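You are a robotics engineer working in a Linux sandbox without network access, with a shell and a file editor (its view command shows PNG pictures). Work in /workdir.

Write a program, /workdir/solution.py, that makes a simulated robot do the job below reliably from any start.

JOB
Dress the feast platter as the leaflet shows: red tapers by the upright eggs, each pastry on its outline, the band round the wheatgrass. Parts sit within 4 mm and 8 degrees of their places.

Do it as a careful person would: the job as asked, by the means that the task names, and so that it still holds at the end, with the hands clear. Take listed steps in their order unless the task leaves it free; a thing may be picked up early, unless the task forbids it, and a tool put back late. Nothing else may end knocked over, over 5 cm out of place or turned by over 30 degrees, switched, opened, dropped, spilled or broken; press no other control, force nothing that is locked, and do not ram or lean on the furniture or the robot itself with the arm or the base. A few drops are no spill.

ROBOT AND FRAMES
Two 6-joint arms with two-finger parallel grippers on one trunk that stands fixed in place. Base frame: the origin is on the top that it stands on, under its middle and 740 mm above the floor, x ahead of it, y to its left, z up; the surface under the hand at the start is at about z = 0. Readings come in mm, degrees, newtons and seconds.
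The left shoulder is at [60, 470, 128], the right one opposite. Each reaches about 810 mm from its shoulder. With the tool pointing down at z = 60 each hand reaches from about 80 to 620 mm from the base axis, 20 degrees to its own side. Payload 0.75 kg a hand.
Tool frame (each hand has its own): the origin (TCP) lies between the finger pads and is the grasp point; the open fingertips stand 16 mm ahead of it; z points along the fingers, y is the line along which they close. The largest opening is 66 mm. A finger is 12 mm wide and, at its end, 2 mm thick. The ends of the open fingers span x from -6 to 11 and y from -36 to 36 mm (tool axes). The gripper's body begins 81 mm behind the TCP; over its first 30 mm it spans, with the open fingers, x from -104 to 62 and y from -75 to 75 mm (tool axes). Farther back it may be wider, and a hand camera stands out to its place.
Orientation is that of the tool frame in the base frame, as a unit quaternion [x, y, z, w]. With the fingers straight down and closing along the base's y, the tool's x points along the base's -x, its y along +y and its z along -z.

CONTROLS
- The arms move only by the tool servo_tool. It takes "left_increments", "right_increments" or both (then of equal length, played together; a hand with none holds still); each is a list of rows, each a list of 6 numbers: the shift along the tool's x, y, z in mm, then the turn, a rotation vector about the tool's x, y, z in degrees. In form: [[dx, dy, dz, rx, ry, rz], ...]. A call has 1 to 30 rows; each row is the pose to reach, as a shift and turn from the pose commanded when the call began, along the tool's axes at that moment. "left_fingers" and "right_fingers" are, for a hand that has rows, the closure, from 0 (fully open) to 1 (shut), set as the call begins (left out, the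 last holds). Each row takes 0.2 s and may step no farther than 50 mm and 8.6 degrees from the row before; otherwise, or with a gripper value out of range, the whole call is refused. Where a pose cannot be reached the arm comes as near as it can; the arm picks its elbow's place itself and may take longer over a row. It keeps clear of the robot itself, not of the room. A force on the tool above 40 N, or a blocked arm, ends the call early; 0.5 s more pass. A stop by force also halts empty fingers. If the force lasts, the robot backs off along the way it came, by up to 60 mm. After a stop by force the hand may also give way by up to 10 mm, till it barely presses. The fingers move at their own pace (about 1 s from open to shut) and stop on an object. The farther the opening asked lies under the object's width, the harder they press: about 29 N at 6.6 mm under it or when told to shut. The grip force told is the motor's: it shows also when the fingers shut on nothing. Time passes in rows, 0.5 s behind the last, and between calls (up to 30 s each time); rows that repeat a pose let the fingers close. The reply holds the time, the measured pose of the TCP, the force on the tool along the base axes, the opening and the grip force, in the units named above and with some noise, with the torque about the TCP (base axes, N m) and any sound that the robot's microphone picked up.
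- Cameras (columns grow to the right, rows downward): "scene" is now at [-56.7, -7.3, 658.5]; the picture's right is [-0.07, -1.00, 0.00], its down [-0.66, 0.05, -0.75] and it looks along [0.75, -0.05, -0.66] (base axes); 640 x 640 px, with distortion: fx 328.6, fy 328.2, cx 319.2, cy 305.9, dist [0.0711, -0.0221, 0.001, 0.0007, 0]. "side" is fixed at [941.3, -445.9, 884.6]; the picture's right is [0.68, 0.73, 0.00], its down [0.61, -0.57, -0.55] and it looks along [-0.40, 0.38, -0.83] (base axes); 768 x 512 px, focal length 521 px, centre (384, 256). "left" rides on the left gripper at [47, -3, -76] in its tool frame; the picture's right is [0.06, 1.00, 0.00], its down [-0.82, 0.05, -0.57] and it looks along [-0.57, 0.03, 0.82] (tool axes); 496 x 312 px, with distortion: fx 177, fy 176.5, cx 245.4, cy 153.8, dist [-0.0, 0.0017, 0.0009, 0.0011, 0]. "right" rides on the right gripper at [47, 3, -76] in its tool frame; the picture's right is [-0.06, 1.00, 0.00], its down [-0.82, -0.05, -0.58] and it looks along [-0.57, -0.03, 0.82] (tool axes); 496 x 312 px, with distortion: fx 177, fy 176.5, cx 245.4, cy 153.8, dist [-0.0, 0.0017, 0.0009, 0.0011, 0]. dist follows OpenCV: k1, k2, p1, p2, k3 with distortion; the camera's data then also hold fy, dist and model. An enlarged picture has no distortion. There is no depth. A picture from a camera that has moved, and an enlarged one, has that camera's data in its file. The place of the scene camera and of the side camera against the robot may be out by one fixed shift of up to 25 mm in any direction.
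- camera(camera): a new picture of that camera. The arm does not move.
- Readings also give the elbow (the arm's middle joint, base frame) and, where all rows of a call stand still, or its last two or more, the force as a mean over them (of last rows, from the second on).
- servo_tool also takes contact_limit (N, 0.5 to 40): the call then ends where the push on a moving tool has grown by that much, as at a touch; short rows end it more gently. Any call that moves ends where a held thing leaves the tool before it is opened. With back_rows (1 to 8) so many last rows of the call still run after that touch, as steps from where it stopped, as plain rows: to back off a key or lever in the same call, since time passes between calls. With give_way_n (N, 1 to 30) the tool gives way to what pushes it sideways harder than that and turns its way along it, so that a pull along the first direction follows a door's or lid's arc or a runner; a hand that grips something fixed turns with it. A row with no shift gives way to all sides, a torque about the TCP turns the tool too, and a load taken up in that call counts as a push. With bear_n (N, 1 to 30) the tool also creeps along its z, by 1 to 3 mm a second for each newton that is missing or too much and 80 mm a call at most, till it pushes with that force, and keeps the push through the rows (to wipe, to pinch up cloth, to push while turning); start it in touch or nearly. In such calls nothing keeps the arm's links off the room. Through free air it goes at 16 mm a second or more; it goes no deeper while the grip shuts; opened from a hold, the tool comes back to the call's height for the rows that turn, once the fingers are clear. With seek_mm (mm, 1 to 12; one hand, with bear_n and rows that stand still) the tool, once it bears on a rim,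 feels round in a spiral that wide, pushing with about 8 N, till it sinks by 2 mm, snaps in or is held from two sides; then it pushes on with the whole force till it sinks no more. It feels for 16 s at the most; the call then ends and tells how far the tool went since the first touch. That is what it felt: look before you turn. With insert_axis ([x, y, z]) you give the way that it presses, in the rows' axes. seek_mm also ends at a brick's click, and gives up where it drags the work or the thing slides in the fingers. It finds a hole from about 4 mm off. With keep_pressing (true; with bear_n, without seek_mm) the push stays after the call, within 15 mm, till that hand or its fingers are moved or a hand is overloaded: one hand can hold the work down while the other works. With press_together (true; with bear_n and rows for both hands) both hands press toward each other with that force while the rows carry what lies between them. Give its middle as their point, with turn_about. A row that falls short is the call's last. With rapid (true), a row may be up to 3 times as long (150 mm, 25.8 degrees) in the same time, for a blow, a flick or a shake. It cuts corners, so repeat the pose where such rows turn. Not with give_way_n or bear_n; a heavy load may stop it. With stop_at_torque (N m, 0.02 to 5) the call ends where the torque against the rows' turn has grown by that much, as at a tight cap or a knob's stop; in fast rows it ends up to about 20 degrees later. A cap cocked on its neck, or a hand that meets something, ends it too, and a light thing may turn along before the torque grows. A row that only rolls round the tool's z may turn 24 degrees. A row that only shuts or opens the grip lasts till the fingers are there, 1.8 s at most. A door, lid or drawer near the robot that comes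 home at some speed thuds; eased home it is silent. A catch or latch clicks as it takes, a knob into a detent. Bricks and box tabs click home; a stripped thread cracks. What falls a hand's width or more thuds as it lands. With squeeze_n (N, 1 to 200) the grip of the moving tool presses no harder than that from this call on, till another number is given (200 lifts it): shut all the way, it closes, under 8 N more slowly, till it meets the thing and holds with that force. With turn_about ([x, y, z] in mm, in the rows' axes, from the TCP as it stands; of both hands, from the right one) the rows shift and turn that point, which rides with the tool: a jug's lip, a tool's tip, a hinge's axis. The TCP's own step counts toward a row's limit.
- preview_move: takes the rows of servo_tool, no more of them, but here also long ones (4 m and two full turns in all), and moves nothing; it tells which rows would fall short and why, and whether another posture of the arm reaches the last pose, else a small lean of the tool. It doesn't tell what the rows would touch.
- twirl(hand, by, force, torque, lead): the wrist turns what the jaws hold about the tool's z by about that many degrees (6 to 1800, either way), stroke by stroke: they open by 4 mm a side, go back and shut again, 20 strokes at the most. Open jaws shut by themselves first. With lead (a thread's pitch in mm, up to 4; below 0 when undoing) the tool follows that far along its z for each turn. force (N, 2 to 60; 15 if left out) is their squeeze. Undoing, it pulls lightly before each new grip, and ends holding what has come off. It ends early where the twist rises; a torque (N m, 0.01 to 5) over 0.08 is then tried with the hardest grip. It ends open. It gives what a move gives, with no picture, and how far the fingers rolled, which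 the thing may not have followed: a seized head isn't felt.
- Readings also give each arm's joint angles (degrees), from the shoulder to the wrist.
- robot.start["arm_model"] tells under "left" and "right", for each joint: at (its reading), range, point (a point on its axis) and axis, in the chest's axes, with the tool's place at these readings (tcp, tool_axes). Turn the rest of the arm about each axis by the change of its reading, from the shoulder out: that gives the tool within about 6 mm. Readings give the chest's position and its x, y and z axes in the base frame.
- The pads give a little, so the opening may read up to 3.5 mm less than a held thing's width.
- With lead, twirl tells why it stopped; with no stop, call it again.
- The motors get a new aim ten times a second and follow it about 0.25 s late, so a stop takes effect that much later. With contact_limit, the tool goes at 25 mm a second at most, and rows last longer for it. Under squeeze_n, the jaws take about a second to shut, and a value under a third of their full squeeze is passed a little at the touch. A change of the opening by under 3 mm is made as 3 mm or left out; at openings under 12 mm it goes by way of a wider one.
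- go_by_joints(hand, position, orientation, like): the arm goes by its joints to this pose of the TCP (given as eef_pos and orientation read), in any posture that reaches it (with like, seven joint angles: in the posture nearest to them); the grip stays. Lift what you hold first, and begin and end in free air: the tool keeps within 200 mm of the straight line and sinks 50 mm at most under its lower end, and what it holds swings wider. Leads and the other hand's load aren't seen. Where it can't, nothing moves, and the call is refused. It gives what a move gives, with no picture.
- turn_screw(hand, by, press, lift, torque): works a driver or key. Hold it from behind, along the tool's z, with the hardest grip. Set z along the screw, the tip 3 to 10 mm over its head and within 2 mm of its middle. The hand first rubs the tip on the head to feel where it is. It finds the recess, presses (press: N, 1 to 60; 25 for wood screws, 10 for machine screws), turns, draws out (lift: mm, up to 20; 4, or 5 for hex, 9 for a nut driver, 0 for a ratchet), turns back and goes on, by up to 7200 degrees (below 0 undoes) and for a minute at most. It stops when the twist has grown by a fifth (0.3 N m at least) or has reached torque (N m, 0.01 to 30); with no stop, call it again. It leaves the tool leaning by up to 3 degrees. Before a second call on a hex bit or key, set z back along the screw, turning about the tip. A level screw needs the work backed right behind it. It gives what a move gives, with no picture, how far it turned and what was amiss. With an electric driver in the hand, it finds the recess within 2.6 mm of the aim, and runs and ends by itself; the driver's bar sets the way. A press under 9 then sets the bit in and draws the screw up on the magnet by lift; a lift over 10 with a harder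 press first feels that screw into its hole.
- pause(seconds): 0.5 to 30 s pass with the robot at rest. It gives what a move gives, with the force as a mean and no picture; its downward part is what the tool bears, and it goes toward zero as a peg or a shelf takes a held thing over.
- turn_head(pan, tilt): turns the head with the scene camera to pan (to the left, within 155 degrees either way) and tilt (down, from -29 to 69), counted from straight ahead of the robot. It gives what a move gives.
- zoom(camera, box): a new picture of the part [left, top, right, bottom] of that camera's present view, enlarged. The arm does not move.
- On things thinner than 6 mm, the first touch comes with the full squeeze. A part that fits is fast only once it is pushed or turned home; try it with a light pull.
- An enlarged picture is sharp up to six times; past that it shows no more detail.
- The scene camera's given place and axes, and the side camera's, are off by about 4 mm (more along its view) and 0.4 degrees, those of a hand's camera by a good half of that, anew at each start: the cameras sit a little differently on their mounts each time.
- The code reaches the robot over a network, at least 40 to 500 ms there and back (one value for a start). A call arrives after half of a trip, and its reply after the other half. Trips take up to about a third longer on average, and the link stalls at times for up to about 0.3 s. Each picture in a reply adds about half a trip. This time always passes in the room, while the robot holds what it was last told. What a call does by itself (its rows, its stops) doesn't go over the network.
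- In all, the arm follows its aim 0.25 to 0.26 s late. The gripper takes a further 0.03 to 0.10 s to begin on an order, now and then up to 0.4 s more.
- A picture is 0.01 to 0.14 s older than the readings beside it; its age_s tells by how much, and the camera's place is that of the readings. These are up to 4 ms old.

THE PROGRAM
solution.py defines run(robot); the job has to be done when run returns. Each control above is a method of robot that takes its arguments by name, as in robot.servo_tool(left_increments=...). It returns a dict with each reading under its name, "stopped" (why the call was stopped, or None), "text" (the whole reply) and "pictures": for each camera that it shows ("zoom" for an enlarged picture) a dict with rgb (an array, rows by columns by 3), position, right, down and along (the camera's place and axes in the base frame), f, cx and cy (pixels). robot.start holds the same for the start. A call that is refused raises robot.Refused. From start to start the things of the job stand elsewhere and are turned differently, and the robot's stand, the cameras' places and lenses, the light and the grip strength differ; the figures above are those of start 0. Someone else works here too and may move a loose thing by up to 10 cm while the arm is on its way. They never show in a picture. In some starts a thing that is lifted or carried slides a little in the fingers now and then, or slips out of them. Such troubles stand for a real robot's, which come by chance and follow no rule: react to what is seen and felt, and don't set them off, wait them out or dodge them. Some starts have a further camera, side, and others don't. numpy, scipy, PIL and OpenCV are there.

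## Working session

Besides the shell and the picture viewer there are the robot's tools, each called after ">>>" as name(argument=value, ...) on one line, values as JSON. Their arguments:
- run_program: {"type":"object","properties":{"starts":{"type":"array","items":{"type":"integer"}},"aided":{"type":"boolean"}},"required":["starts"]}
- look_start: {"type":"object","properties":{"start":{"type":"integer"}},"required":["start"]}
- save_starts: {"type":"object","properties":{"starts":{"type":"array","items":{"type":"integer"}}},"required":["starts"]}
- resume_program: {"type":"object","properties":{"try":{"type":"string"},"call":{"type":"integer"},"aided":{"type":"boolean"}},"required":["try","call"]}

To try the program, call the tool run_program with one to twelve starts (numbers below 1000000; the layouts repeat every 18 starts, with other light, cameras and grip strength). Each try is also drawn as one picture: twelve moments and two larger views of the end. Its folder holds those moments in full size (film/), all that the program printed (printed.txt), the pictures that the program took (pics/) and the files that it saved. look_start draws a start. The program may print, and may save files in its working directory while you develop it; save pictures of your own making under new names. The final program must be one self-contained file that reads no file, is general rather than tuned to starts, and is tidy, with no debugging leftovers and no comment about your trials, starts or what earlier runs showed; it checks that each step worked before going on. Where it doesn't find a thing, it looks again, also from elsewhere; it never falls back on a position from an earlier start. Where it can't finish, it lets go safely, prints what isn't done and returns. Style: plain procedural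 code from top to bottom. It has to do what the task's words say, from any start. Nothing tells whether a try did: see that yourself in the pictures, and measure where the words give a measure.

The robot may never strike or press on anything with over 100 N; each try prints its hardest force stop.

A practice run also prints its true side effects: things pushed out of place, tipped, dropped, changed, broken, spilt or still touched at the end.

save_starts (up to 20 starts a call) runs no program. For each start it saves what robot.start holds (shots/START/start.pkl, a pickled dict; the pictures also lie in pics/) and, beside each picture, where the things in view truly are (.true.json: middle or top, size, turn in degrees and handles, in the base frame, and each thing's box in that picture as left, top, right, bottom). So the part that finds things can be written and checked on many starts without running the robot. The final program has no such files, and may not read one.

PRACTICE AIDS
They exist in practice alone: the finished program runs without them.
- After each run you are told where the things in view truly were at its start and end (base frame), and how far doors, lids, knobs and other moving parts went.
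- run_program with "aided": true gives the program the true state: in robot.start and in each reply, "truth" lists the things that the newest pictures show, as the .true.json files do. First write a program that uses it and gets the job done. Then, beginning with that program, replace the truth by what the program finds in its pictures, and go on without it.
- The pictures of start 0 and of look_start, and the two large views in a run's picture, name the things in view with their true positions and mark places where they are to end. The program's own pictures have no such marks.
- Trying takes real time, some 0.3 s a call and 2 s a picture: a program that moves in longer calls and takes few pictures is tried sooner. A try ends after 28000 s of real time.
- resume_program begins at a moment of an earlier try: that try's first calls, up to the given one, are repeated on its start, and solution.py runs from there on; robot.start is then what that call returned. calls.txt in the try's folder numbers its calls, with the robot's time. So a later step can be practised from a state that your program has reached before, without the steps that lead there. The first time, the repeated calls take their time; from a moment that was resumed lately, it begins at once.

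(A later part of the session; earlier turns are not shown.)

```bash
cd /workdir && wc -l src/*.py && cat src/p6_plan.py
```

```text
   292 src/p1_base.py
   194 src/p2_see.py
   218 src/p3a_models.py
   208 src/p3b_fit.py
   407 src/p3c_world.py
   157 src/p4_move.py
    84 src/p5_calib.py
   260 src/p6_plan.py
   396 src/p7_act.py
  2216 total


# ---------------------------------------------------------------- choosing grips

def grip(point, yaw=0.0, pitch=0.0, roll=0.0):
    """A tool pose in a thing's own frame, with the pads about the point."""
    return frame(point) @ turn("z", yaw) @ turn("x", roll) @ turn("y", 180 + pitch) @ frame(-PAD)


def low_grips(place, yaws, tips, roll=0, cost=0.0, opening=44):
    """Grips on a flat thing, with their costs, that keep the fingertips so high above its base."""
    grips = []
    for yaw, pitch, roll in itertools.product(yaws, range(-60, 61, 5), range(-roll, roll + 1, 5)):
        dip = np.abs([np.cos(np.radians(pitch)), *np.sin(np.radians([pitch, roll]))]) @ [4, 6, opening / 2]
        grips.append((grip((*place, tips + dip), yaw, pitch, roll), cost + (roll / 9) ** 2))
    return grips


def skewed_grips(skews, tips, roll):
    """Grips on a shekerbura that are not square to its straight side."""
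    return [one for skew in skews
            for one in low_grips((2.8 - skew ** 2 / 310, skew * abs(skew) / 515), (skew - 90, skew + 90), tips, roll,
                                 2 + (skew / 22) ** 2, 44 + abs(skew) / 4)]


def lifting(grips):
    """Those skewed grips that do not press the shekerbura down and out of the fingers."""
    return [(pose, cost) for pose, cost in grips if pose[0, 2] > -0.14]


def handling(grips, symmetry, squeeze=3, rise=35, heights=(23, 9, 1.5)):
    """Grips with their costs, the turns that leave the thing looking the same, and the squeeze in newtons.

    The empty hand comes and goes at the rise over the grip. The heights over its place are those at which
    the thing is carried, lined up and let go; they are low, so that a slip does little harm.
    """
    return dict(grips=np.array([pose for pose, _ in grips]), costs=np.array([cost for _, cost in grips], float),
                spins=turn("z", np.arange(0, 360, symmetry)), squeeze=squeeze, rise=rise, carry=heights[0],
                stops=heights[1:])


TAPER_HANDLING = handling([(grip((0, 0, z), 0, pitch), z / 60 - 0.7) for z in (42, 56, 70)
                           for pitch in range(-100, 101, 10)], 15, 9, 58, (58, 22, 4))
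HANDLING = {
    "pot": handling([(grip((0, 0, 24), 0, pitch), 0) for pitch in range(-100, 101, 5)], 15, 9, 88, (28, 12, 3.5)),
    "band": handling(low_grips((0, 0), [0], 3.8)[2:-2], 15, 3, 80, (80, 69, 2.5)),
    "red taper": TAPER_HANDLING,
    "yellow taper": TAPER_HANDLING,
    "egg": handling([(grip((0, 0, 25.5), 0, pitch, roll), abs(roll) / 40) for roll in (0, -25, 25, -50, 50)
                     for pitch in range(-160, 161, 20 if roll else 5)], 15, 7, 45, (27, 16, 3)),
    "pakhlava": handling(low_grips((0, 0), (-31, 31), 4.2, 20) + low_grips((0, 0), (-31, 31), 8.5, 10, 1)
                         + low_grips((0, 0), (-45, 45), 4.2, 15, 3), 180),
    "shekerbura": handling(low_grips((2.8, 0), (-90, 90), 4, 20) + low_grips((2.8, 0), (-90, 90), 8.5, 0, 1)
                           + lifting(skewed_grips((-30, -15, 15, 30), 4, 10)), 360),
    "upturned shekerbura": handling(low_grips((2.8, 0), (-90, 90), 11, 10), 360, heights=(23, 2)),
    **dict.fromkeys(list(FALLEN)[:2], handling(low_grips((0, 0), (0, 180), 23.5, 5), 360, heights=(23, 2))),
}
TWISTS = {"pakhlava": handling(low_grips((0, 0), (-59, -45, -31, 31, 45, 59), 4, 20, 0, 54)
                               + low_grips((0, 0), (-59, -45, -31, 31, 45, 59), 11, 5, 1, 54), 180),
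          "shekerbura": handling(skewed_grips((-60, -45, -30, 30, 45, 60), 4, 15)
                                 + skewed_grips((-60, -45, -30, 30, 45, 60), 11, 5), 360)}
TWIST_WAYS = list(itertools.product((-50, 50, -30, 30), ((-45, 12), (-15, 0), (0, 0), (8, 0))))


def awkwardness(hand, kind, tools, floor):
    """A cost for each tool pose, from its lean and from how near the joints come to their limits."""
    lean = angle_between(tools[..., :3, 2], [0, 0, -1])
    half = KINDS[kind]["width"] / 2
    corners = np.vstack([box((-2, 9), (-half, half), [16]), *BODY[:3]])
    possible = lean < (76 if kind in FALLEN else 63)
    possible[possible] = (tools[possible][:, 2, :3] @ corners.T).min(1) + tools[possible][:, 2, 3] > floor - 3
    q = np.array([joints_for(hand, shift(z=z) @ tools[possible]) for z in (0, HANDLING[kind]["rise"])])
    margin = joint_margin(hand, q).min(0)
    strain = (lean[possible] / 35) ** 2 + 1.5 * ramp(margin, 10, 0) ** 2 + ramp(q[0, :, 2], 55, 26) ** 2
    cost = np.full(lean.shape, np.inf)
    cost[possible] = np.where(margin > 0, strain, np.inf)
    return cost


def crowding(hand, kind, pose, tool_pose, balls, slack=0.0):
    """A cost for how tight it is round the fingers and how much they hide, and the opening that suits best."""
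    own = placed_balls(kind, pose) - [0, 0, 0, slack]
    close = np.vstack([near(balls, apply(tool_pose, [PAD, [0, 0, -140]]), 135), own])
    swept = np.vstack([close - [0, 0, z, 0] for z in (0, 9, 20, 35)])
    cost, best = np.inf, 66.0
    for opening in np.unique(np.minimum(KINDS[kind]["width"] + np.array([8, 13, 19, 30]), 66)):
        room, height = hand_room(tool_pose, opening, swept)
        if room > 0.5 and height + 2 * slack > 0.5:
            tightness = 5 * ramp(room, 6, 0.5) ** 2 + 4 * ramp(height + slack, 4, 0.5) ** 2
            cost, best = min((cost, best), (tightness, opening))
    if arm_room(hand, joints_for(hand, tool_pose), balls) < 3:
        return np.inf, best
    covered = behind(WORLD["scene"][:3, 3], own[:, :3], gripper_bodies(tool_pose, KINDS[kind]["width"]))
    return cost + (3 if kind == "pot" else 0.8) * covered.mean() ** 2, best


def best_grip(hand, kind, poses, balls, way):
    """The cost, pose and opening of the best of these grips on a thing that goes through these poses."""
    holds = way["spins"] @ way["grips"][:, None]
    cost = np.max([awkwardness(hand, kind, pose @ holds, ground(pose[:3, 3], -20)) for pose in poses], 0)
    cost, holds, best = (cost + way["costs"][:, None]).ravel(), holds.reshape(-1, 4, 4), (np.inf, None, None)
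    for k in np.argsort(cost)[:80]:
        if cost[k] + 0.3 < best[0]:
            penalties, openings = zip(*[crowding(hand, kind, pose, pose @ holds[k], balls) for pose in poses])
            best = min(best, (cost[k] + max(penalties), holds[k], openings[0]), key=lambda one: one[0])
    return best


def ease(hand, kind, pose, balls):
    return best_grip(hand, kind, [pose], balls, HANDLING[kind])[0]


def free_spots(hand, kind, balls):
    """Resting poses on clear flat ground in easy reach, where a thing can be put down and taken anew."""
    x, y = np.meshgrid(np.arange(255, WORLD["edge"] - 100, 15), SIDE[hand] * np.arange(-505, -170, 15))
    spots = np.c_[x.ravel(), y.ravel(), np.zeros(x.size)]
    under = ground(spots[:, None] + circle(KINDS[kind]["radius"] + 8, 0, 16))
    spots = spots[(np.ptp(under, axis=1) == 0) & (under[:, 0] != FLOOR)]
    room = np.array([np.min(norm(balls[:, :2] - spot[:2], axis=1) - balls[:, 3]) for spot in spots])
    room -= KINDS[kind]["radius"]
    poses = []
    for distance in (400, 520):
        merit = np.minimum(room, 45) - 0.2 * np.abs(norm((spots - SHOULDER[hand])[:, :2], axis=1) - distance)
        merit -= 10 * (spots[:, 0] < 380) + 99 * (room <= 0)
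        if room[np.argmax(merit)] > 0:
            poses += [resting(kind, frame(spots[np.argmax(merit)] - middle_of(kind, way) * [1, 1, 0]) @ way)
                      for way in attitudes(kind, kind != "band")]
    return poses


def tumbles(kind, spots):
    """Poses over the spots from which a fallen pastry drops onto its base."""
    poses = [pose for spot in spots for pose in spun(kind, spot, KINDS[kind]["tumbles"], spot[:3, :3], "x")]
    return [shift(z=gap - height_over_ground(kind, pose)) @ pose for pose in poses
            for gap in (0, 8)[:len(KINDS[kind]["tumbles"])]]


def whim(shape):
    """Random costs that grow while nothing works, so that other ways get tried."""
    return np.random.default_rng(int(10 * WORLD["doubt"])).random(shape) * max(0, WORLD["doubt"] - 1)


def plan_move(hand, thing, goals):
    """The first move of the easiest way to one of the goals, by way of up to two free spots.

    Gives the tool's pose and opening for taking the thing, unless it is held, and for putting it down.
    """
    kind, held, balls = thing["kind"], ARM[hand]["held"] is thing, obstacles(thing)
    grips, extra = HANDLING[kind]["grips"], HANDLING[kind]["costs"]
    if held:
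        grips, extra = np.concatenate([grips, [inv(thing["in_hand"])]]), np.r_[extra, 0]
    poses = [thing["pose"], *goals, *free_spots(hand, kind, balls)]
    holds = HANDLING[kind]["spins"] @ grips[:, None]
    cost = np.array([awkwardness(hand, kind, pose @ holds, ground(pose[:3, 3], -20)) for pose in poses])
    for k in range(1 + held * len(goals)):
        cost[k] += np.abs(joints_for(hand, poses[k] @ holds) - ARM[hand]["q"]).max(-1) / 200
    cost += whim(cost.shape[:2] + (1,))
    openings = {}
    if held:
        cost[0] = np.inf
        cost[0, -1, 0], openings[0, len(grips) - 1, 0] = 0, None
    arrived = np.where([0 < k <= len(goals) for k in range(len(poses))], 0, np.inf)
    least, detour = cost.min(2), 5 if held else 3
    for _ in range(1500):
        to_go = [arrived]
        for _ in range(2):
            onward = np.min(least + to_go[-1][:, None], 0) + extra
            to_go.append(np.r_[np.inf, np.minimum(arrived, np.min(least + onward, 1) + detour)[1:]])
        chain, state = [], 0
        while arrived[state] > 0:
            total = least[state] + extra + least + to_go.pop()[:, None]
            after, g = np.unravel_index(np.argmin(total), total.shape)
            if total[after, g] == np.inf:
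                return None
            chain += [(s, g, np.argmin(cost[s, g])) for s in (state, after)]
            state = after
        unchecked = [step for step in chain if step not in openings]
        if not unchecked:
            take, put = (poses[s] @ holds[g, m] for s, g, m in chain[:2])
            return dict(take=take, put=put, goal=poses[chain[1][0]], final=len(chain) == 2,
                        opening=openings[chain[0]], release=openings[chain[1]],
                        cost=[(round(cost[c], 1), extra[c[1]]) for c in chain])
        for s, g, m in unchecked:
            penalty, openings[s, g, m] = crowding(hand, kind, poses[s], poses[s] @ holds[g, m], balls,
                                                  1.5 * (held and g == len(grips) - 1))
            cost[s, g, m] += penalty
            least[s, g] = cost[s, g].min()
    return None


def jammed(kind, pose, balls):
    """How many mm a thing at this pose reaches into the side of a board or into another thing."""
    points = apply(pose, KINDS[kind]["body"])
    in_board = sum(np.any(points[:, 2] < ground(points, -inward) - 3) for inward in range(20))
    return max(in_board, sunk_in(kind, pose, balls).max())


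def plan_twist(hand, thing):
    """A way to turn and drag a pastry that cannot be lifted as it lies, if there is one."""
    kind, pose, balls = thing["kind"], thing["pose"], obstacles(thing)
    if kind not in TWISTS:
        return None
    level = frame(middle_of(kind, pose)) @ turn("z", heading(pose[:3, 0])) @ frame(-KINDS[kind]["middle"])
    way = dict(TWISTS[kind], grips=inv(pose) @ level @ TWISTS[kind]["grips"],
               costs=TWISTS[kind]["costs"] + whim(len(TWISTS[kind]["costs"])))
    best = (np.inf, None)
    for angle, (ahead, lift) in TWIST_WAYS:
        poses = [shift(ahead * share, 0, lift * (share > 0)) @ spun(kind, pose, [angle * share])[0]
                 for share in (0, 0.5, 1)]
        jam = max(jammed(kind, one, balls) for one in poses) - jammed(kind, pose, balls)
        if jam > 10 or (ahead > 0 and poses[-1][0, 3] > WORLD["edge"] - 30):
            continue
        cost, hold, opening = best_grip(hand, kind, poses, balls, way)
        after = shift(*poses[-1][:2, 3], float(ground(poses[-1][:3, 3]))) @ turn("z", heading(poses[-1][:3, 0]))
        cost += jam / 2 + min(ease(hand, kind, after, balls), 12) - abs(angle) / 50
        if cost < best[0]:
            best = (cost, dict(take=pose @ hold, path=[one @ hold for one in poses], opening=opening))
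    return best[1]


# ---------------------------------------------------------------- the leaflet's design

STEPS = (("pot",), ("band",), ("red taper", "yellow taper"), ("egg",), ("pakhlava",), ("shekerbura",))
PATIENCE = 8
SLOTS = {kind: [turn("z", angle) @ shift(radius, 0, height) for angle in angles] for kind, radius, height, angles in (
    ("pot", 0, 0, [0]), ("band", 0, SEATS["band", "pot"][0], [0]), ("red taper", 65, 0, range(60, 360, 120)),
    ("yellow taper", 65, 0, range(0, 360, 120)), ("egg", 122, SEATS["egg", "ring"][0], range(60, 360, 120)),
    ("pakhlava", 122, 0, range(30, 360, 60)), ("shekerbura", 122, 0, range(0, 360, 120)))}


def twin(kind, goal, pose):
    """Of the poses that look the same as the goal, the one nearest to the pose."""
    between = (inv(goal) @ pose)[:2, :2]
    yaw = np.degrees(np.arctan2(between[1, 0] - between[0, 1], between[0, 0] + between[1, 1]))
    return goal @ turn("z", yaw - (wrap(yaw, 360 / len(HANDLING[kind]["spins"])) if kind in PASTRIES else 0))


def misplacement(kind, pose, goal):
    """How many mm and degrees a thing is from the goal."""
    goal = twin(kind, goal, pose)
    return norm(middle_of(kind, pose) - middle_of(kind, goal)), norm(to_row(inv(goal) @ pose)[3:])


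def fills(thing, slot):
    distance, angle = misplacement(thing["kind"], thing["pose"], WORLD["platter"] @ slot)
    return distance < (3 if thing["kind"] in PASTRIES else 4) and angle < 6


def in_place(thing):
    return any(fills(thing, slot) for slot in SLOTS.get(thing["kind"], ()))


def open_slots(kinds):
    return [(kind, slot) for kind in kinds for slot in SLOTS.get(kind, ())
            if not any(thing["kind"] == kind and fills(thing, slot) for thing in WORLD["things"])]


def next_step():
    """The kinds of the first step that is neither done nor given up."""
    return next((kinds for kinds in STEPS if open_slots(kinds) and kinds not in WORLD["abandoned"]), ())
```

```bash
cd /workdir && cat src/p7_act.py
```

```text
# ---------------------------------------------------------------- taking and putting down

def holding(hand):
    return ARM[hand]["gap"] > KINDS[ARM[hand]["held"]["kind"]]["width"] - 8


def glide(robot, goals, pace=10, free=True):
    """Move one or both hands in a straight line."""
    stopped = drive(robot, {hand: line(hand, tool(hand), goal, pace) for hand, goal in goals.items()}, free)
    if stopped:
        raise Trouble(f"a move was stopped: {stopped}")


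def planned(hand, thing, slots):
    """The next move with the thing: towards one of the slots or, with none given, to a free spot."""
    kind, spots = thing["kind"], free_spots(hand, thing["kind"], obstacles(thing))
    goals = [WORLD["platter"] @ slot for slot in slots] or spots
    move = plan_move(hand, thing, tumbles(kind, goals) if kind in FALLEN else goals)
    if move is None and ARM[hand]["held"] is thing:
        move = plan_move(hand, thing, [shift(z=5) @ spot for spot in spots])
    elif move is None:
        move = plan_twist(hand, thing)
    if move is None:
        raise Trouble(f"no way was found to move the {kind}")
    return move


def check_held(robot, hand, measure=True):
    """Whether the thing is held as it was; trouble where it is gone."""
    if not holding(hand):
        raise Trouble(f"the {ARM[hand]['held']['kind']} is not in the hand")
    return not has_slid(robot, hand, measure)


def descend(robot, hand, pose, rise):
    """Bring the empty hand down to the pose from that far above it."""
    for height, tolerance in ((max(22, rise - 55), 1.5), (0, 1.0)):
        glide(robot, {hand: shift(z=height) @ pose})
        if norm(settle(robot, hand, shift(z=height) @ pose, PAD, tolerance, 1.3 * tolerance)) > 4.5:
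            raise Trouble(f"the {hand} hand did not get to its place")


def twist(robot, hand, thing, move):
    """Turn a pastry without lifting it; the next look tells how it lies then."""
    descend(robot, hand, move["take"], 35)
    forget(thing)
    fingers(robot, {hand: 0}, 3, rows=8)
    steps = zip(move["path"], move["path"][1:])
    drive(robot, {hand: [q for start, end in steps for q in line(hand, start, end, 4, 4)]}, free=False)
    fingers(robot, {hand: move["opening"]}, rows=7)
    glide(robot, {hand: within_reach(hand, shift(z=35) @ tool(hand))}, free=False)
    anchor(robot, hand)


def take(robot, hand, thing, move):
    """Grip the thing from above it and lift it."""
    kind, way = thing["kind"], HANDLING[thing["kind"]]
    descend(robot, hand, move["take"], way["rise"])
    fingers(robot, {hand: 0}, way["squeeze"], rows=8)
    off_centre = apply(inv(tool(hand)) @ move["take"], PAD)[1]
    thing["in_hand"], ARM[hand]["held"] = shift(y=-off_centre) @ inv(tool(hand)) @ thing["pose"], thing
    if not holding(hand):
        raise Trouble(f"the fingers missed the {kind}")
    glide(robot, {hand: shift(z=way["carry"]) @ move["take"]}, 8)
    check_held(robot, hand)


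def lower(robot, hand, goal, height, expected):
    """Bring the held thing to a height over the goal; returns whether it got there unmoved in the fingers."""
    thing = ARM[hand]["held"]
    sideways, tries = (1.3, 6) if height > 5 else (2.0, 3)
    target = shift(z=height) @ twin(thing["kind"], goal, thing["pose"]) @ inv(thing["in_hand"])
    change = to_row(inv(shift(z=height) @ expected) @ target)
    if norm(change[:3]) > 9 or norm(change[3:]) > 9 or joint_margin(hand, joints_for(hand, target)) < -4:
        return False
    glide(robot, {hand: target}, 7)
    off = settle(robot, hand, target, thing["in_hand"][:3, 3], 0.6 * sideways, 1.6, tries)
    return check_held(robot, hand, False) and norm(off[:2]) < sideways and -3 < off[2] < (4.5 if height < 5 else 3)


def put(robot, hand, slots):
    """Put the held thing in one of the slots, or on a free spot from where it can be taken better."""
    thing = ARM[hand]["held"]
    way = HANDLING[thing["kind"]]
    for _ in range(4):
        move, before = planned(hand, thing, slots), WORLD["platter"]
        travel(robot, hand, shift(z=way["carry"]) @ move["put"])
        find_platter(robot)
        goal = WORLD["platter"] @ inv(before) @ move["goal"] if on_platter(move["goal"]) else move["goal"]
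        check_held(robot, hand)
        if all(lower(robot, hand, goal, height, move["put"]) for height in way["stops"]):
            break
    else:
        raise Trouble(f"the {thing['kind']} could not be lined up")
    fingers(robot, {hand: max(move["release"], ARM[hand]["gap"] + 6)})
    thing["pose"], ARM[hand]["held"] = resting(thing["kind"], thing["pose"]), None
    if thing["kind"] in FALLEN:
        forget(thing)
        glide(robot, {hand: within_reach(hand, tool(hand) @ shift(z=-35))}, 5)
    glide(robot, {hand: within_reach(hand, shift(z=way["rise"]) @ tool(hand))})


# ---------------------------------------------------------------- turning the platter

RIM_OPENING, RIM_BACK = 16, shift(z=-28)
RIM_WAYS = list(itertools.product(range(0, 360, 8), (0, 7, 14), (-90, 90)))
RIM_GRIPS = np.array([turn("z", angle) @ shift(165.3, 0, 8) @ turn("y", lean) @ grip((0, 0, 0), yaw)
                      for angle, lean, yaw in RIM_WAYS])


def rim_holds(hand, poses):
    """Where this hand can pinch the rim and follow it through the platter's poses: cost, bearing and grip."""
    things = [thing for thing in scenery() if thing["kind"] != "platter"]
    scenes = [np.vstack([placed_balls(thing["kind"], pose @ inv(poses[0]) @ thing["pose"] if on_platter(thing["pose"])
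                                      else thing["pose"]) for thing in things]) for pose in poses]
    q = joints_for(hand, poses[:, None] @ RIM_GRIPS)
    margin = np.minimum(joint_margin(hand, q), joint_margin(hand, joints_for(hand, poses[:, None] @ RIM_GRIPS @ RIM_BACK)))
    holds, whims = [], whim(len(RIM_GRIPS)) / 2
    for k in np.nonzero((margin.min(0) > 1) & (np.abs(np.diff(q, axis=0)).max((0, 2)) < 40))[0]:
        room, height = np.min([hand_room(pose @ RIM_GRIPS[k], RIM_OPENING, balls) for pose, balls in zip(poses, scenes)], 0)
        if room > 4 and height > 2 and min(arm_room(hand, *step) for step in zip(q[:, k], scenes)) > 8:
            cost = ramp(room, 12, 4) + ramp(margin[:, k].min(), 10, 0) + RIM_WAYS[k][1] / 20 + whims[k]
            holds.append((cost, RIM_WAYS[k][0], RIM_GRIPS[k]))
    return holds


def turned(angle, shares):
    """The platter's poses as it is turned and, where the way is free, eased back towards its own spot."""
    way = WORLD["home"][:3, 3] - WORLD["platter"][:3, 3]
    way *= min(1, 30 / max(norm(way), 1))
    for thing in WORLD["things"]:
        balls = placed_balls(thing["kind"], thing["pose"])
        if not on_platter(thing["pose"]) and np.min(
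                norm((balls[:, :3] - WORLD["platter"][:3, 3] - way)[:, :2], axis=1) - balls[:, 3]) < 172:
            way *= 0
    return frame(np.outer(shares, way)) @ WORLD["platter"] @ turn("z", angle * shares)


def plan_stroke(angle):
    """The first of as few equal strokes as will turn the platter by the angle, and each hand's grip for it."""
    for count in range(1 + int(abs(angle) // 95), 12):
        poses = turned(angle / count, np.linspace(0, 1, 9))
        pairs = [(left[0] + right[0] + ramp((right[1] - left[1]) % 360, 140, 95), left[2], right[2])
                 for left, right in itertools.product(*[rim_holds(hand, poses) for hand in HANDS])
                 if 95 < (right[1] - left[1]) % 360 < 220]
        if pairs:
            return angle / count, dict(zip(HANDS, min(pairs, key=lambda pair: pair[0])[1:]))
    raise Trouble("the platter's rim cannot be held")


def stroke(robot, angle, grips):
    """Pinch the rim with both hands, turn the platter about its middle and let go."""
    before = WORLD["platter"]
    for hand in HANDS if angle > 0 else HANDS[::-1]:
        travel(robot, hand, before @ grips[hand] @ RIM_BACK, RIM_OPENING)
    find_platter(robot)
    start = WORLD["platter"]
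    if norm(to_row(inv(before) @ start)) > 4:
        return 0.0
    glide(robot, {hand: start @ grips[hand] for hand in HANDS}, 7)
    if max(norm(settle(robot, hand, start @ grips[hand], PAD, 1.2, 1.5)) for hand in HANDS) > 5:
        raise Trouble("a hand did not get to the platter's rim")
    fingers(robot, dict.fromkeys(HANDS, 0), 15)
    if not all(3 < ARM[hand]["gap"] < 11 for hand in HANDS):
        raise Trouble("a hand missed the platter's rim")
    shares = np.linspace(0, 1, 5 + int(abs(angle) / 3))[1:]
    poses = turned(angle, shares - 0.12 * np.sin(2 * np.pi * shares))
    stopped = drive(robot, {hand: list(joints_for(hand, poses @ grips[hand])) for hand in HANDS}, free=False)
    now, then = (np.array([apply(hold(hand), PAD) for hand in HANDS]) for hold in (tool, grips.get))
    pose = turn("z", heading(now[1] - now[0]) - heading(then[1] - then[0]))
    move_platter(shift(*(now.mean(0) - apply(pose, then.mean(0)))[:2], FLOOR) @ pose)
    fingers(robot, dict.fromkeys(HANDS, RIM_OPENING))
    glide(robot, {hand: tool(hand) @ RIM_BACK for hand in HANDS}, free=not stopped)
    for hand in HANDS if stopped else ():
        anchor(robot, hand)
    find_platter(robot)
    gained = wrap(heading(WORLD["platter"][:3, 0]) - heading(start[:3, 0]))
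    if stopped and gained / angle < 0.3:
        raise Trouble(f"turning the platter was stopped: {stopped}")
    return gained


def turn_platter(robot, angle):
    for _ in range(7):
        if abs(angle) < 6:
            return
        angle -= stroke(robot, *plan_stroke(angle))
    raise Trouble("the platter did not turn")


# ---------------------------------------------------------------- the job

EASY = 2.6


def slot_costs(hand, slots, angle):
    """How awkward each slot would be with the platter turned by the angle."""
    now = WORLD["platter"]
    move_platter(now @ turn("z", angle))
    balls = obstacles(*[thing for thing in WORLD["things"] if on_platter(thing["pose"]) and not in_place(thing)])
    costs = np.array([ease(hand, kind, WORLD["platter"] @ slot, balls) for kind, slot in slots])
    move_platter(now)
    return costs


def best_turn(hand, slots):
    """The turn that brings the most slots within easy reach for the fewest strokes."""
    def gain(angle):
        costs = slot_costs(hand, slots, angle)
        handy = costs[costs < EASY]
        return np.sum(EASY + 2 - handy) / (1 + abs(angle) / 120) - min(costs.min(), 99) / 100
    return max((angle for angle in range(-170, 181, 10) if abs(angle) > 15), key=gain)


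def clear_platter(robot, thing):
    """Take a thing that lies astray on the platter to its place or off the platter, turning it within reach."""
    kind, hand = thing["kind"], KINDS[thing["kind"]]["hand"]
    lying = [(kind, inv(WORLD["platter"]) @ thing["pose"])]
    if not bring_round(robot, hand, lying, 3):
        slots = open_slots([kind] if kind in next_step() else [])
        transfer(robot, hand, thing, [slot for (_, slot), cost in zip(slots, slot_costs(hand, slots, 0)) if cost < EASY])


def bring_round(robot, hand, slots, allowance=0):
    """Turn the platter if none of the slots is handy and one can be made so; returns whether it was turned."""
    now = slot_costs(hand, slots, 0).min()
    angle = best_turn(hand, slots) if now > EASY + allowance else 0
    if angle and slot_costs(hand, slots, angle).min() < now - 0.5:
        turn_platter(robot, angle)
        return True
    return False


def transfer(robot, hand, thing, slots):
    """Look at the thing from close by and, unless it proves to be in place, make the next move with it."""
    above = shift(z=HANDLING[thing["kind"]]["rise"])
    move = planned(hand, thing, slots)
    travel(robot, hand, above @ move["take"], move["opening"])
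    inspect(robot, hand, thing)
    if in_place(thing):
        return
    move, thing["seated"] = planned(hand, thing, slots), False
    travel(robot, hand, above @ move["take"], move["opening"])
    if "put" in move:
        take(robot, hand, thing, move)
        put(robot, hand, slots)
    else:
        twist(robot, hand, thing, move)


def choices_of(kinds):
    """The things that could fill an open slot, each with either hand, easiest first."""
    things = [thing for thing in WORLD["things"] if sort_of(thing["kind"]) in kinds and not in_place(thing)]
    choices = [(min(ease(hand, thing["kind"], thing["pose"], obstacles(thing)), 12) + 3 * thing.get("tries", 0)
                + 20 * (hand != KINDS[kinds[0]]["hand"]) + 30 * (thing["pose"][1, 3] * SIDE[hand] > 120)
                + 4 * (thing["kind"] in FALLEN), hand, thing)
               for thing in things if open_slots([sort_of(thing["kind"])]) for hand in HANDS]
    return [choice[1:] for choice in sorted(choices, key=lambda choice: choice[0])]


def advance(robot, kinds):
    """Put one more thing of these kinds in its place, or turn the platter so that one can be."""
    astray = [thing for thing in WORLD["things"] if on_platter(thing["pose"]) and not in_place(thing)]
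    if astray and WORLD["doubt"] < 4:
        clear_platter(robot, astray[0])
        return
    wanted = open_slots(kinds)[0][0]
    if not choices_of(kinds) and WORLD["doubt"] > 1.5:
        WORLD["mirages"] = [mirage for mirage in WORLD["mirages"] if sort_of(mirage[0]) != wanted]
        look_around(robot, wanted)
    choices = choices_of(kinds)
    if not choices:
        raise Trouble(f"the {wanted} was not found")
    hand, thing = choices[0]
    things = [other for its_hand, other in choices if its_hand == hand and other.get("tries", 0) <= thing.get("tries", 0)]
    slots = [] if thing["kind"] in FALLEN else open_slots({other["kind"] for other in things})
    if slots:
        if bring_round(robot, hand, slots):
            return
        costs = slot_costs(hand, slots, 0)
        kind = slots[np.argmin(costs)][0]
        thing = next(other for other in things if other["kind"] == kind)
        slots = [slot for (its, slot), cost in zip(slots, costs) if its == kind and cost <= max(EASY, costs.min())]
    thing["tries"] = thing.get("tries", 0) + 1
    if thing["tries"] > 3:
        distrust(thing)
    transfer(robot, hand, thing, slots)
    thing["tries"] = 0


def park(robot):
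    for hand in HANDS:
        if norm(tool(hand)[:3, 3] - PARK[hand][:3, 3]) > 40:
            travel(robot, hand, PARK[hand])


def attempt(robot, action, *arguments):
    """Do something that may fail; returns whether it worked."""
    try:
        action(robot, *arguments)
        return True
    except (Trouble, robot.Refused) as trouble:
        print(f"Trouble: {trouble}")
        return False


def drop_low(robot, hand):
    """Let the held thing go from as low as it can be brought just here."""
    thing = ARM[hand]["held"]
    load, balls, pose = placed_balls(thing["kind"], thing["in_hand"]), obstacles(), tool(hand)
    while room_at(hand, joints_for(hand, shift(z=-2) @ pose), ARM[hand]["gap"], balls, load) > 1 and pose[2, 3] > 0:
        pose = shift(z=-2) @ pose
    glide(robot, {hand: pose})


def withdraw(robot, hand):
    """Open the hand, take it straight up from whatever may lie under it, and park it."""
    if norm(tool(hand)[:3, 3] - PARK[hand][:3, 3]) > 40:
        fingers(robot, {hand: min(66, ARM[hand]["gap"] + 10)})
        for height in (140, 230):
            glide(robot, {hand: lifted(hand, tool(hand), height)})
            if travel(robot, hand, PARK[hand], must=height > 140):
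                break
    anchor(robot, hand)


def let_go(robot):
    """After trouble: set down what is held, open the hands and take them away."""
    for hand in HANDS:
        if ARM[hand]["held"] is not None:
            fingers(robot, {hand: 0})
            if holding(hand):
                attempt(robot, put, hand, [])
        if ARM[hand]["held"] is not None:
            if holding(hand):
                attempt(robot, drop_low, hand)
            forget(ARM[hand]["held"])
            ARM[hand]["held"] = None
        attempt(robot, withdraw, hand)


def prepare(robot):
    park(robot)
    for hand in HANDS:
        anchor(robot, hand)
    if "home" not in WORLD:
        level_world(robot)
        WORLD["home"] = WORLD["platter"]
    find_furniture(robot)
    for hand in HANDS:
        survey(robot, True)
        calibrate(robot, hand)


def off_home():
    return wrap(heading(WORLD["home"][:3, 0]) - heading(WORLD["platter"][:3, 0]))


def work(robot):
    """Look how things stand and do what comes next."""
    park(robot)
    if WORLD["doubt"] > 0:
        attempt(robot, find_furniture)
    survey(robot, WORLD["doubt"] >= 1)
    WORLD["step"] = next_step()
    if WORLD["step"]:
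        advance(robot, WORLD["step"])
    elif abs(off_home()) > 6:
        turn_platter(robot, off_home())
    else:
        WORLD["finished"] = True


def run(robot):
    take_stock(robot)
    if not any(attempt(robot, prepare) for _ in range(3)):
        let_go(robot)
        print("Not done: nothing was put on the platter.")
        return
    fewest = len(open_slots(LOOSE))
    for _ in range(90):
        worked = attempt(robot, work)
        if not worked:
            let_go(robot)
        WORLD["doubt"] = 0 if len(open_slots(LOOSE)) < fewest else WORLD["doubt"] + (0.3 if worked else 1)
        fewest = min(fewest, len(open_slots(LOOSE)))
        if WORLD["finished"] or (WORLD["doubt"] > PATIENCE and not WORLD["step"]):
            break
        if WORLD["doubt"] > PATIENCE:
            WORLD.update(abandoned=WORLD["abandoned"] + [WORLD["step"]], doubt=0)
    attempt(robot, park)
    undone = [f"one {kind} is not in its place" for kind, _ in open_slots(LOOSE)]
    undone += ["the platter is not turned back"] * int(abs(off_home()) > 10)
    print("Not done: " + "; ".join(undone) + "." if undone else "The platter is dressed.")
```

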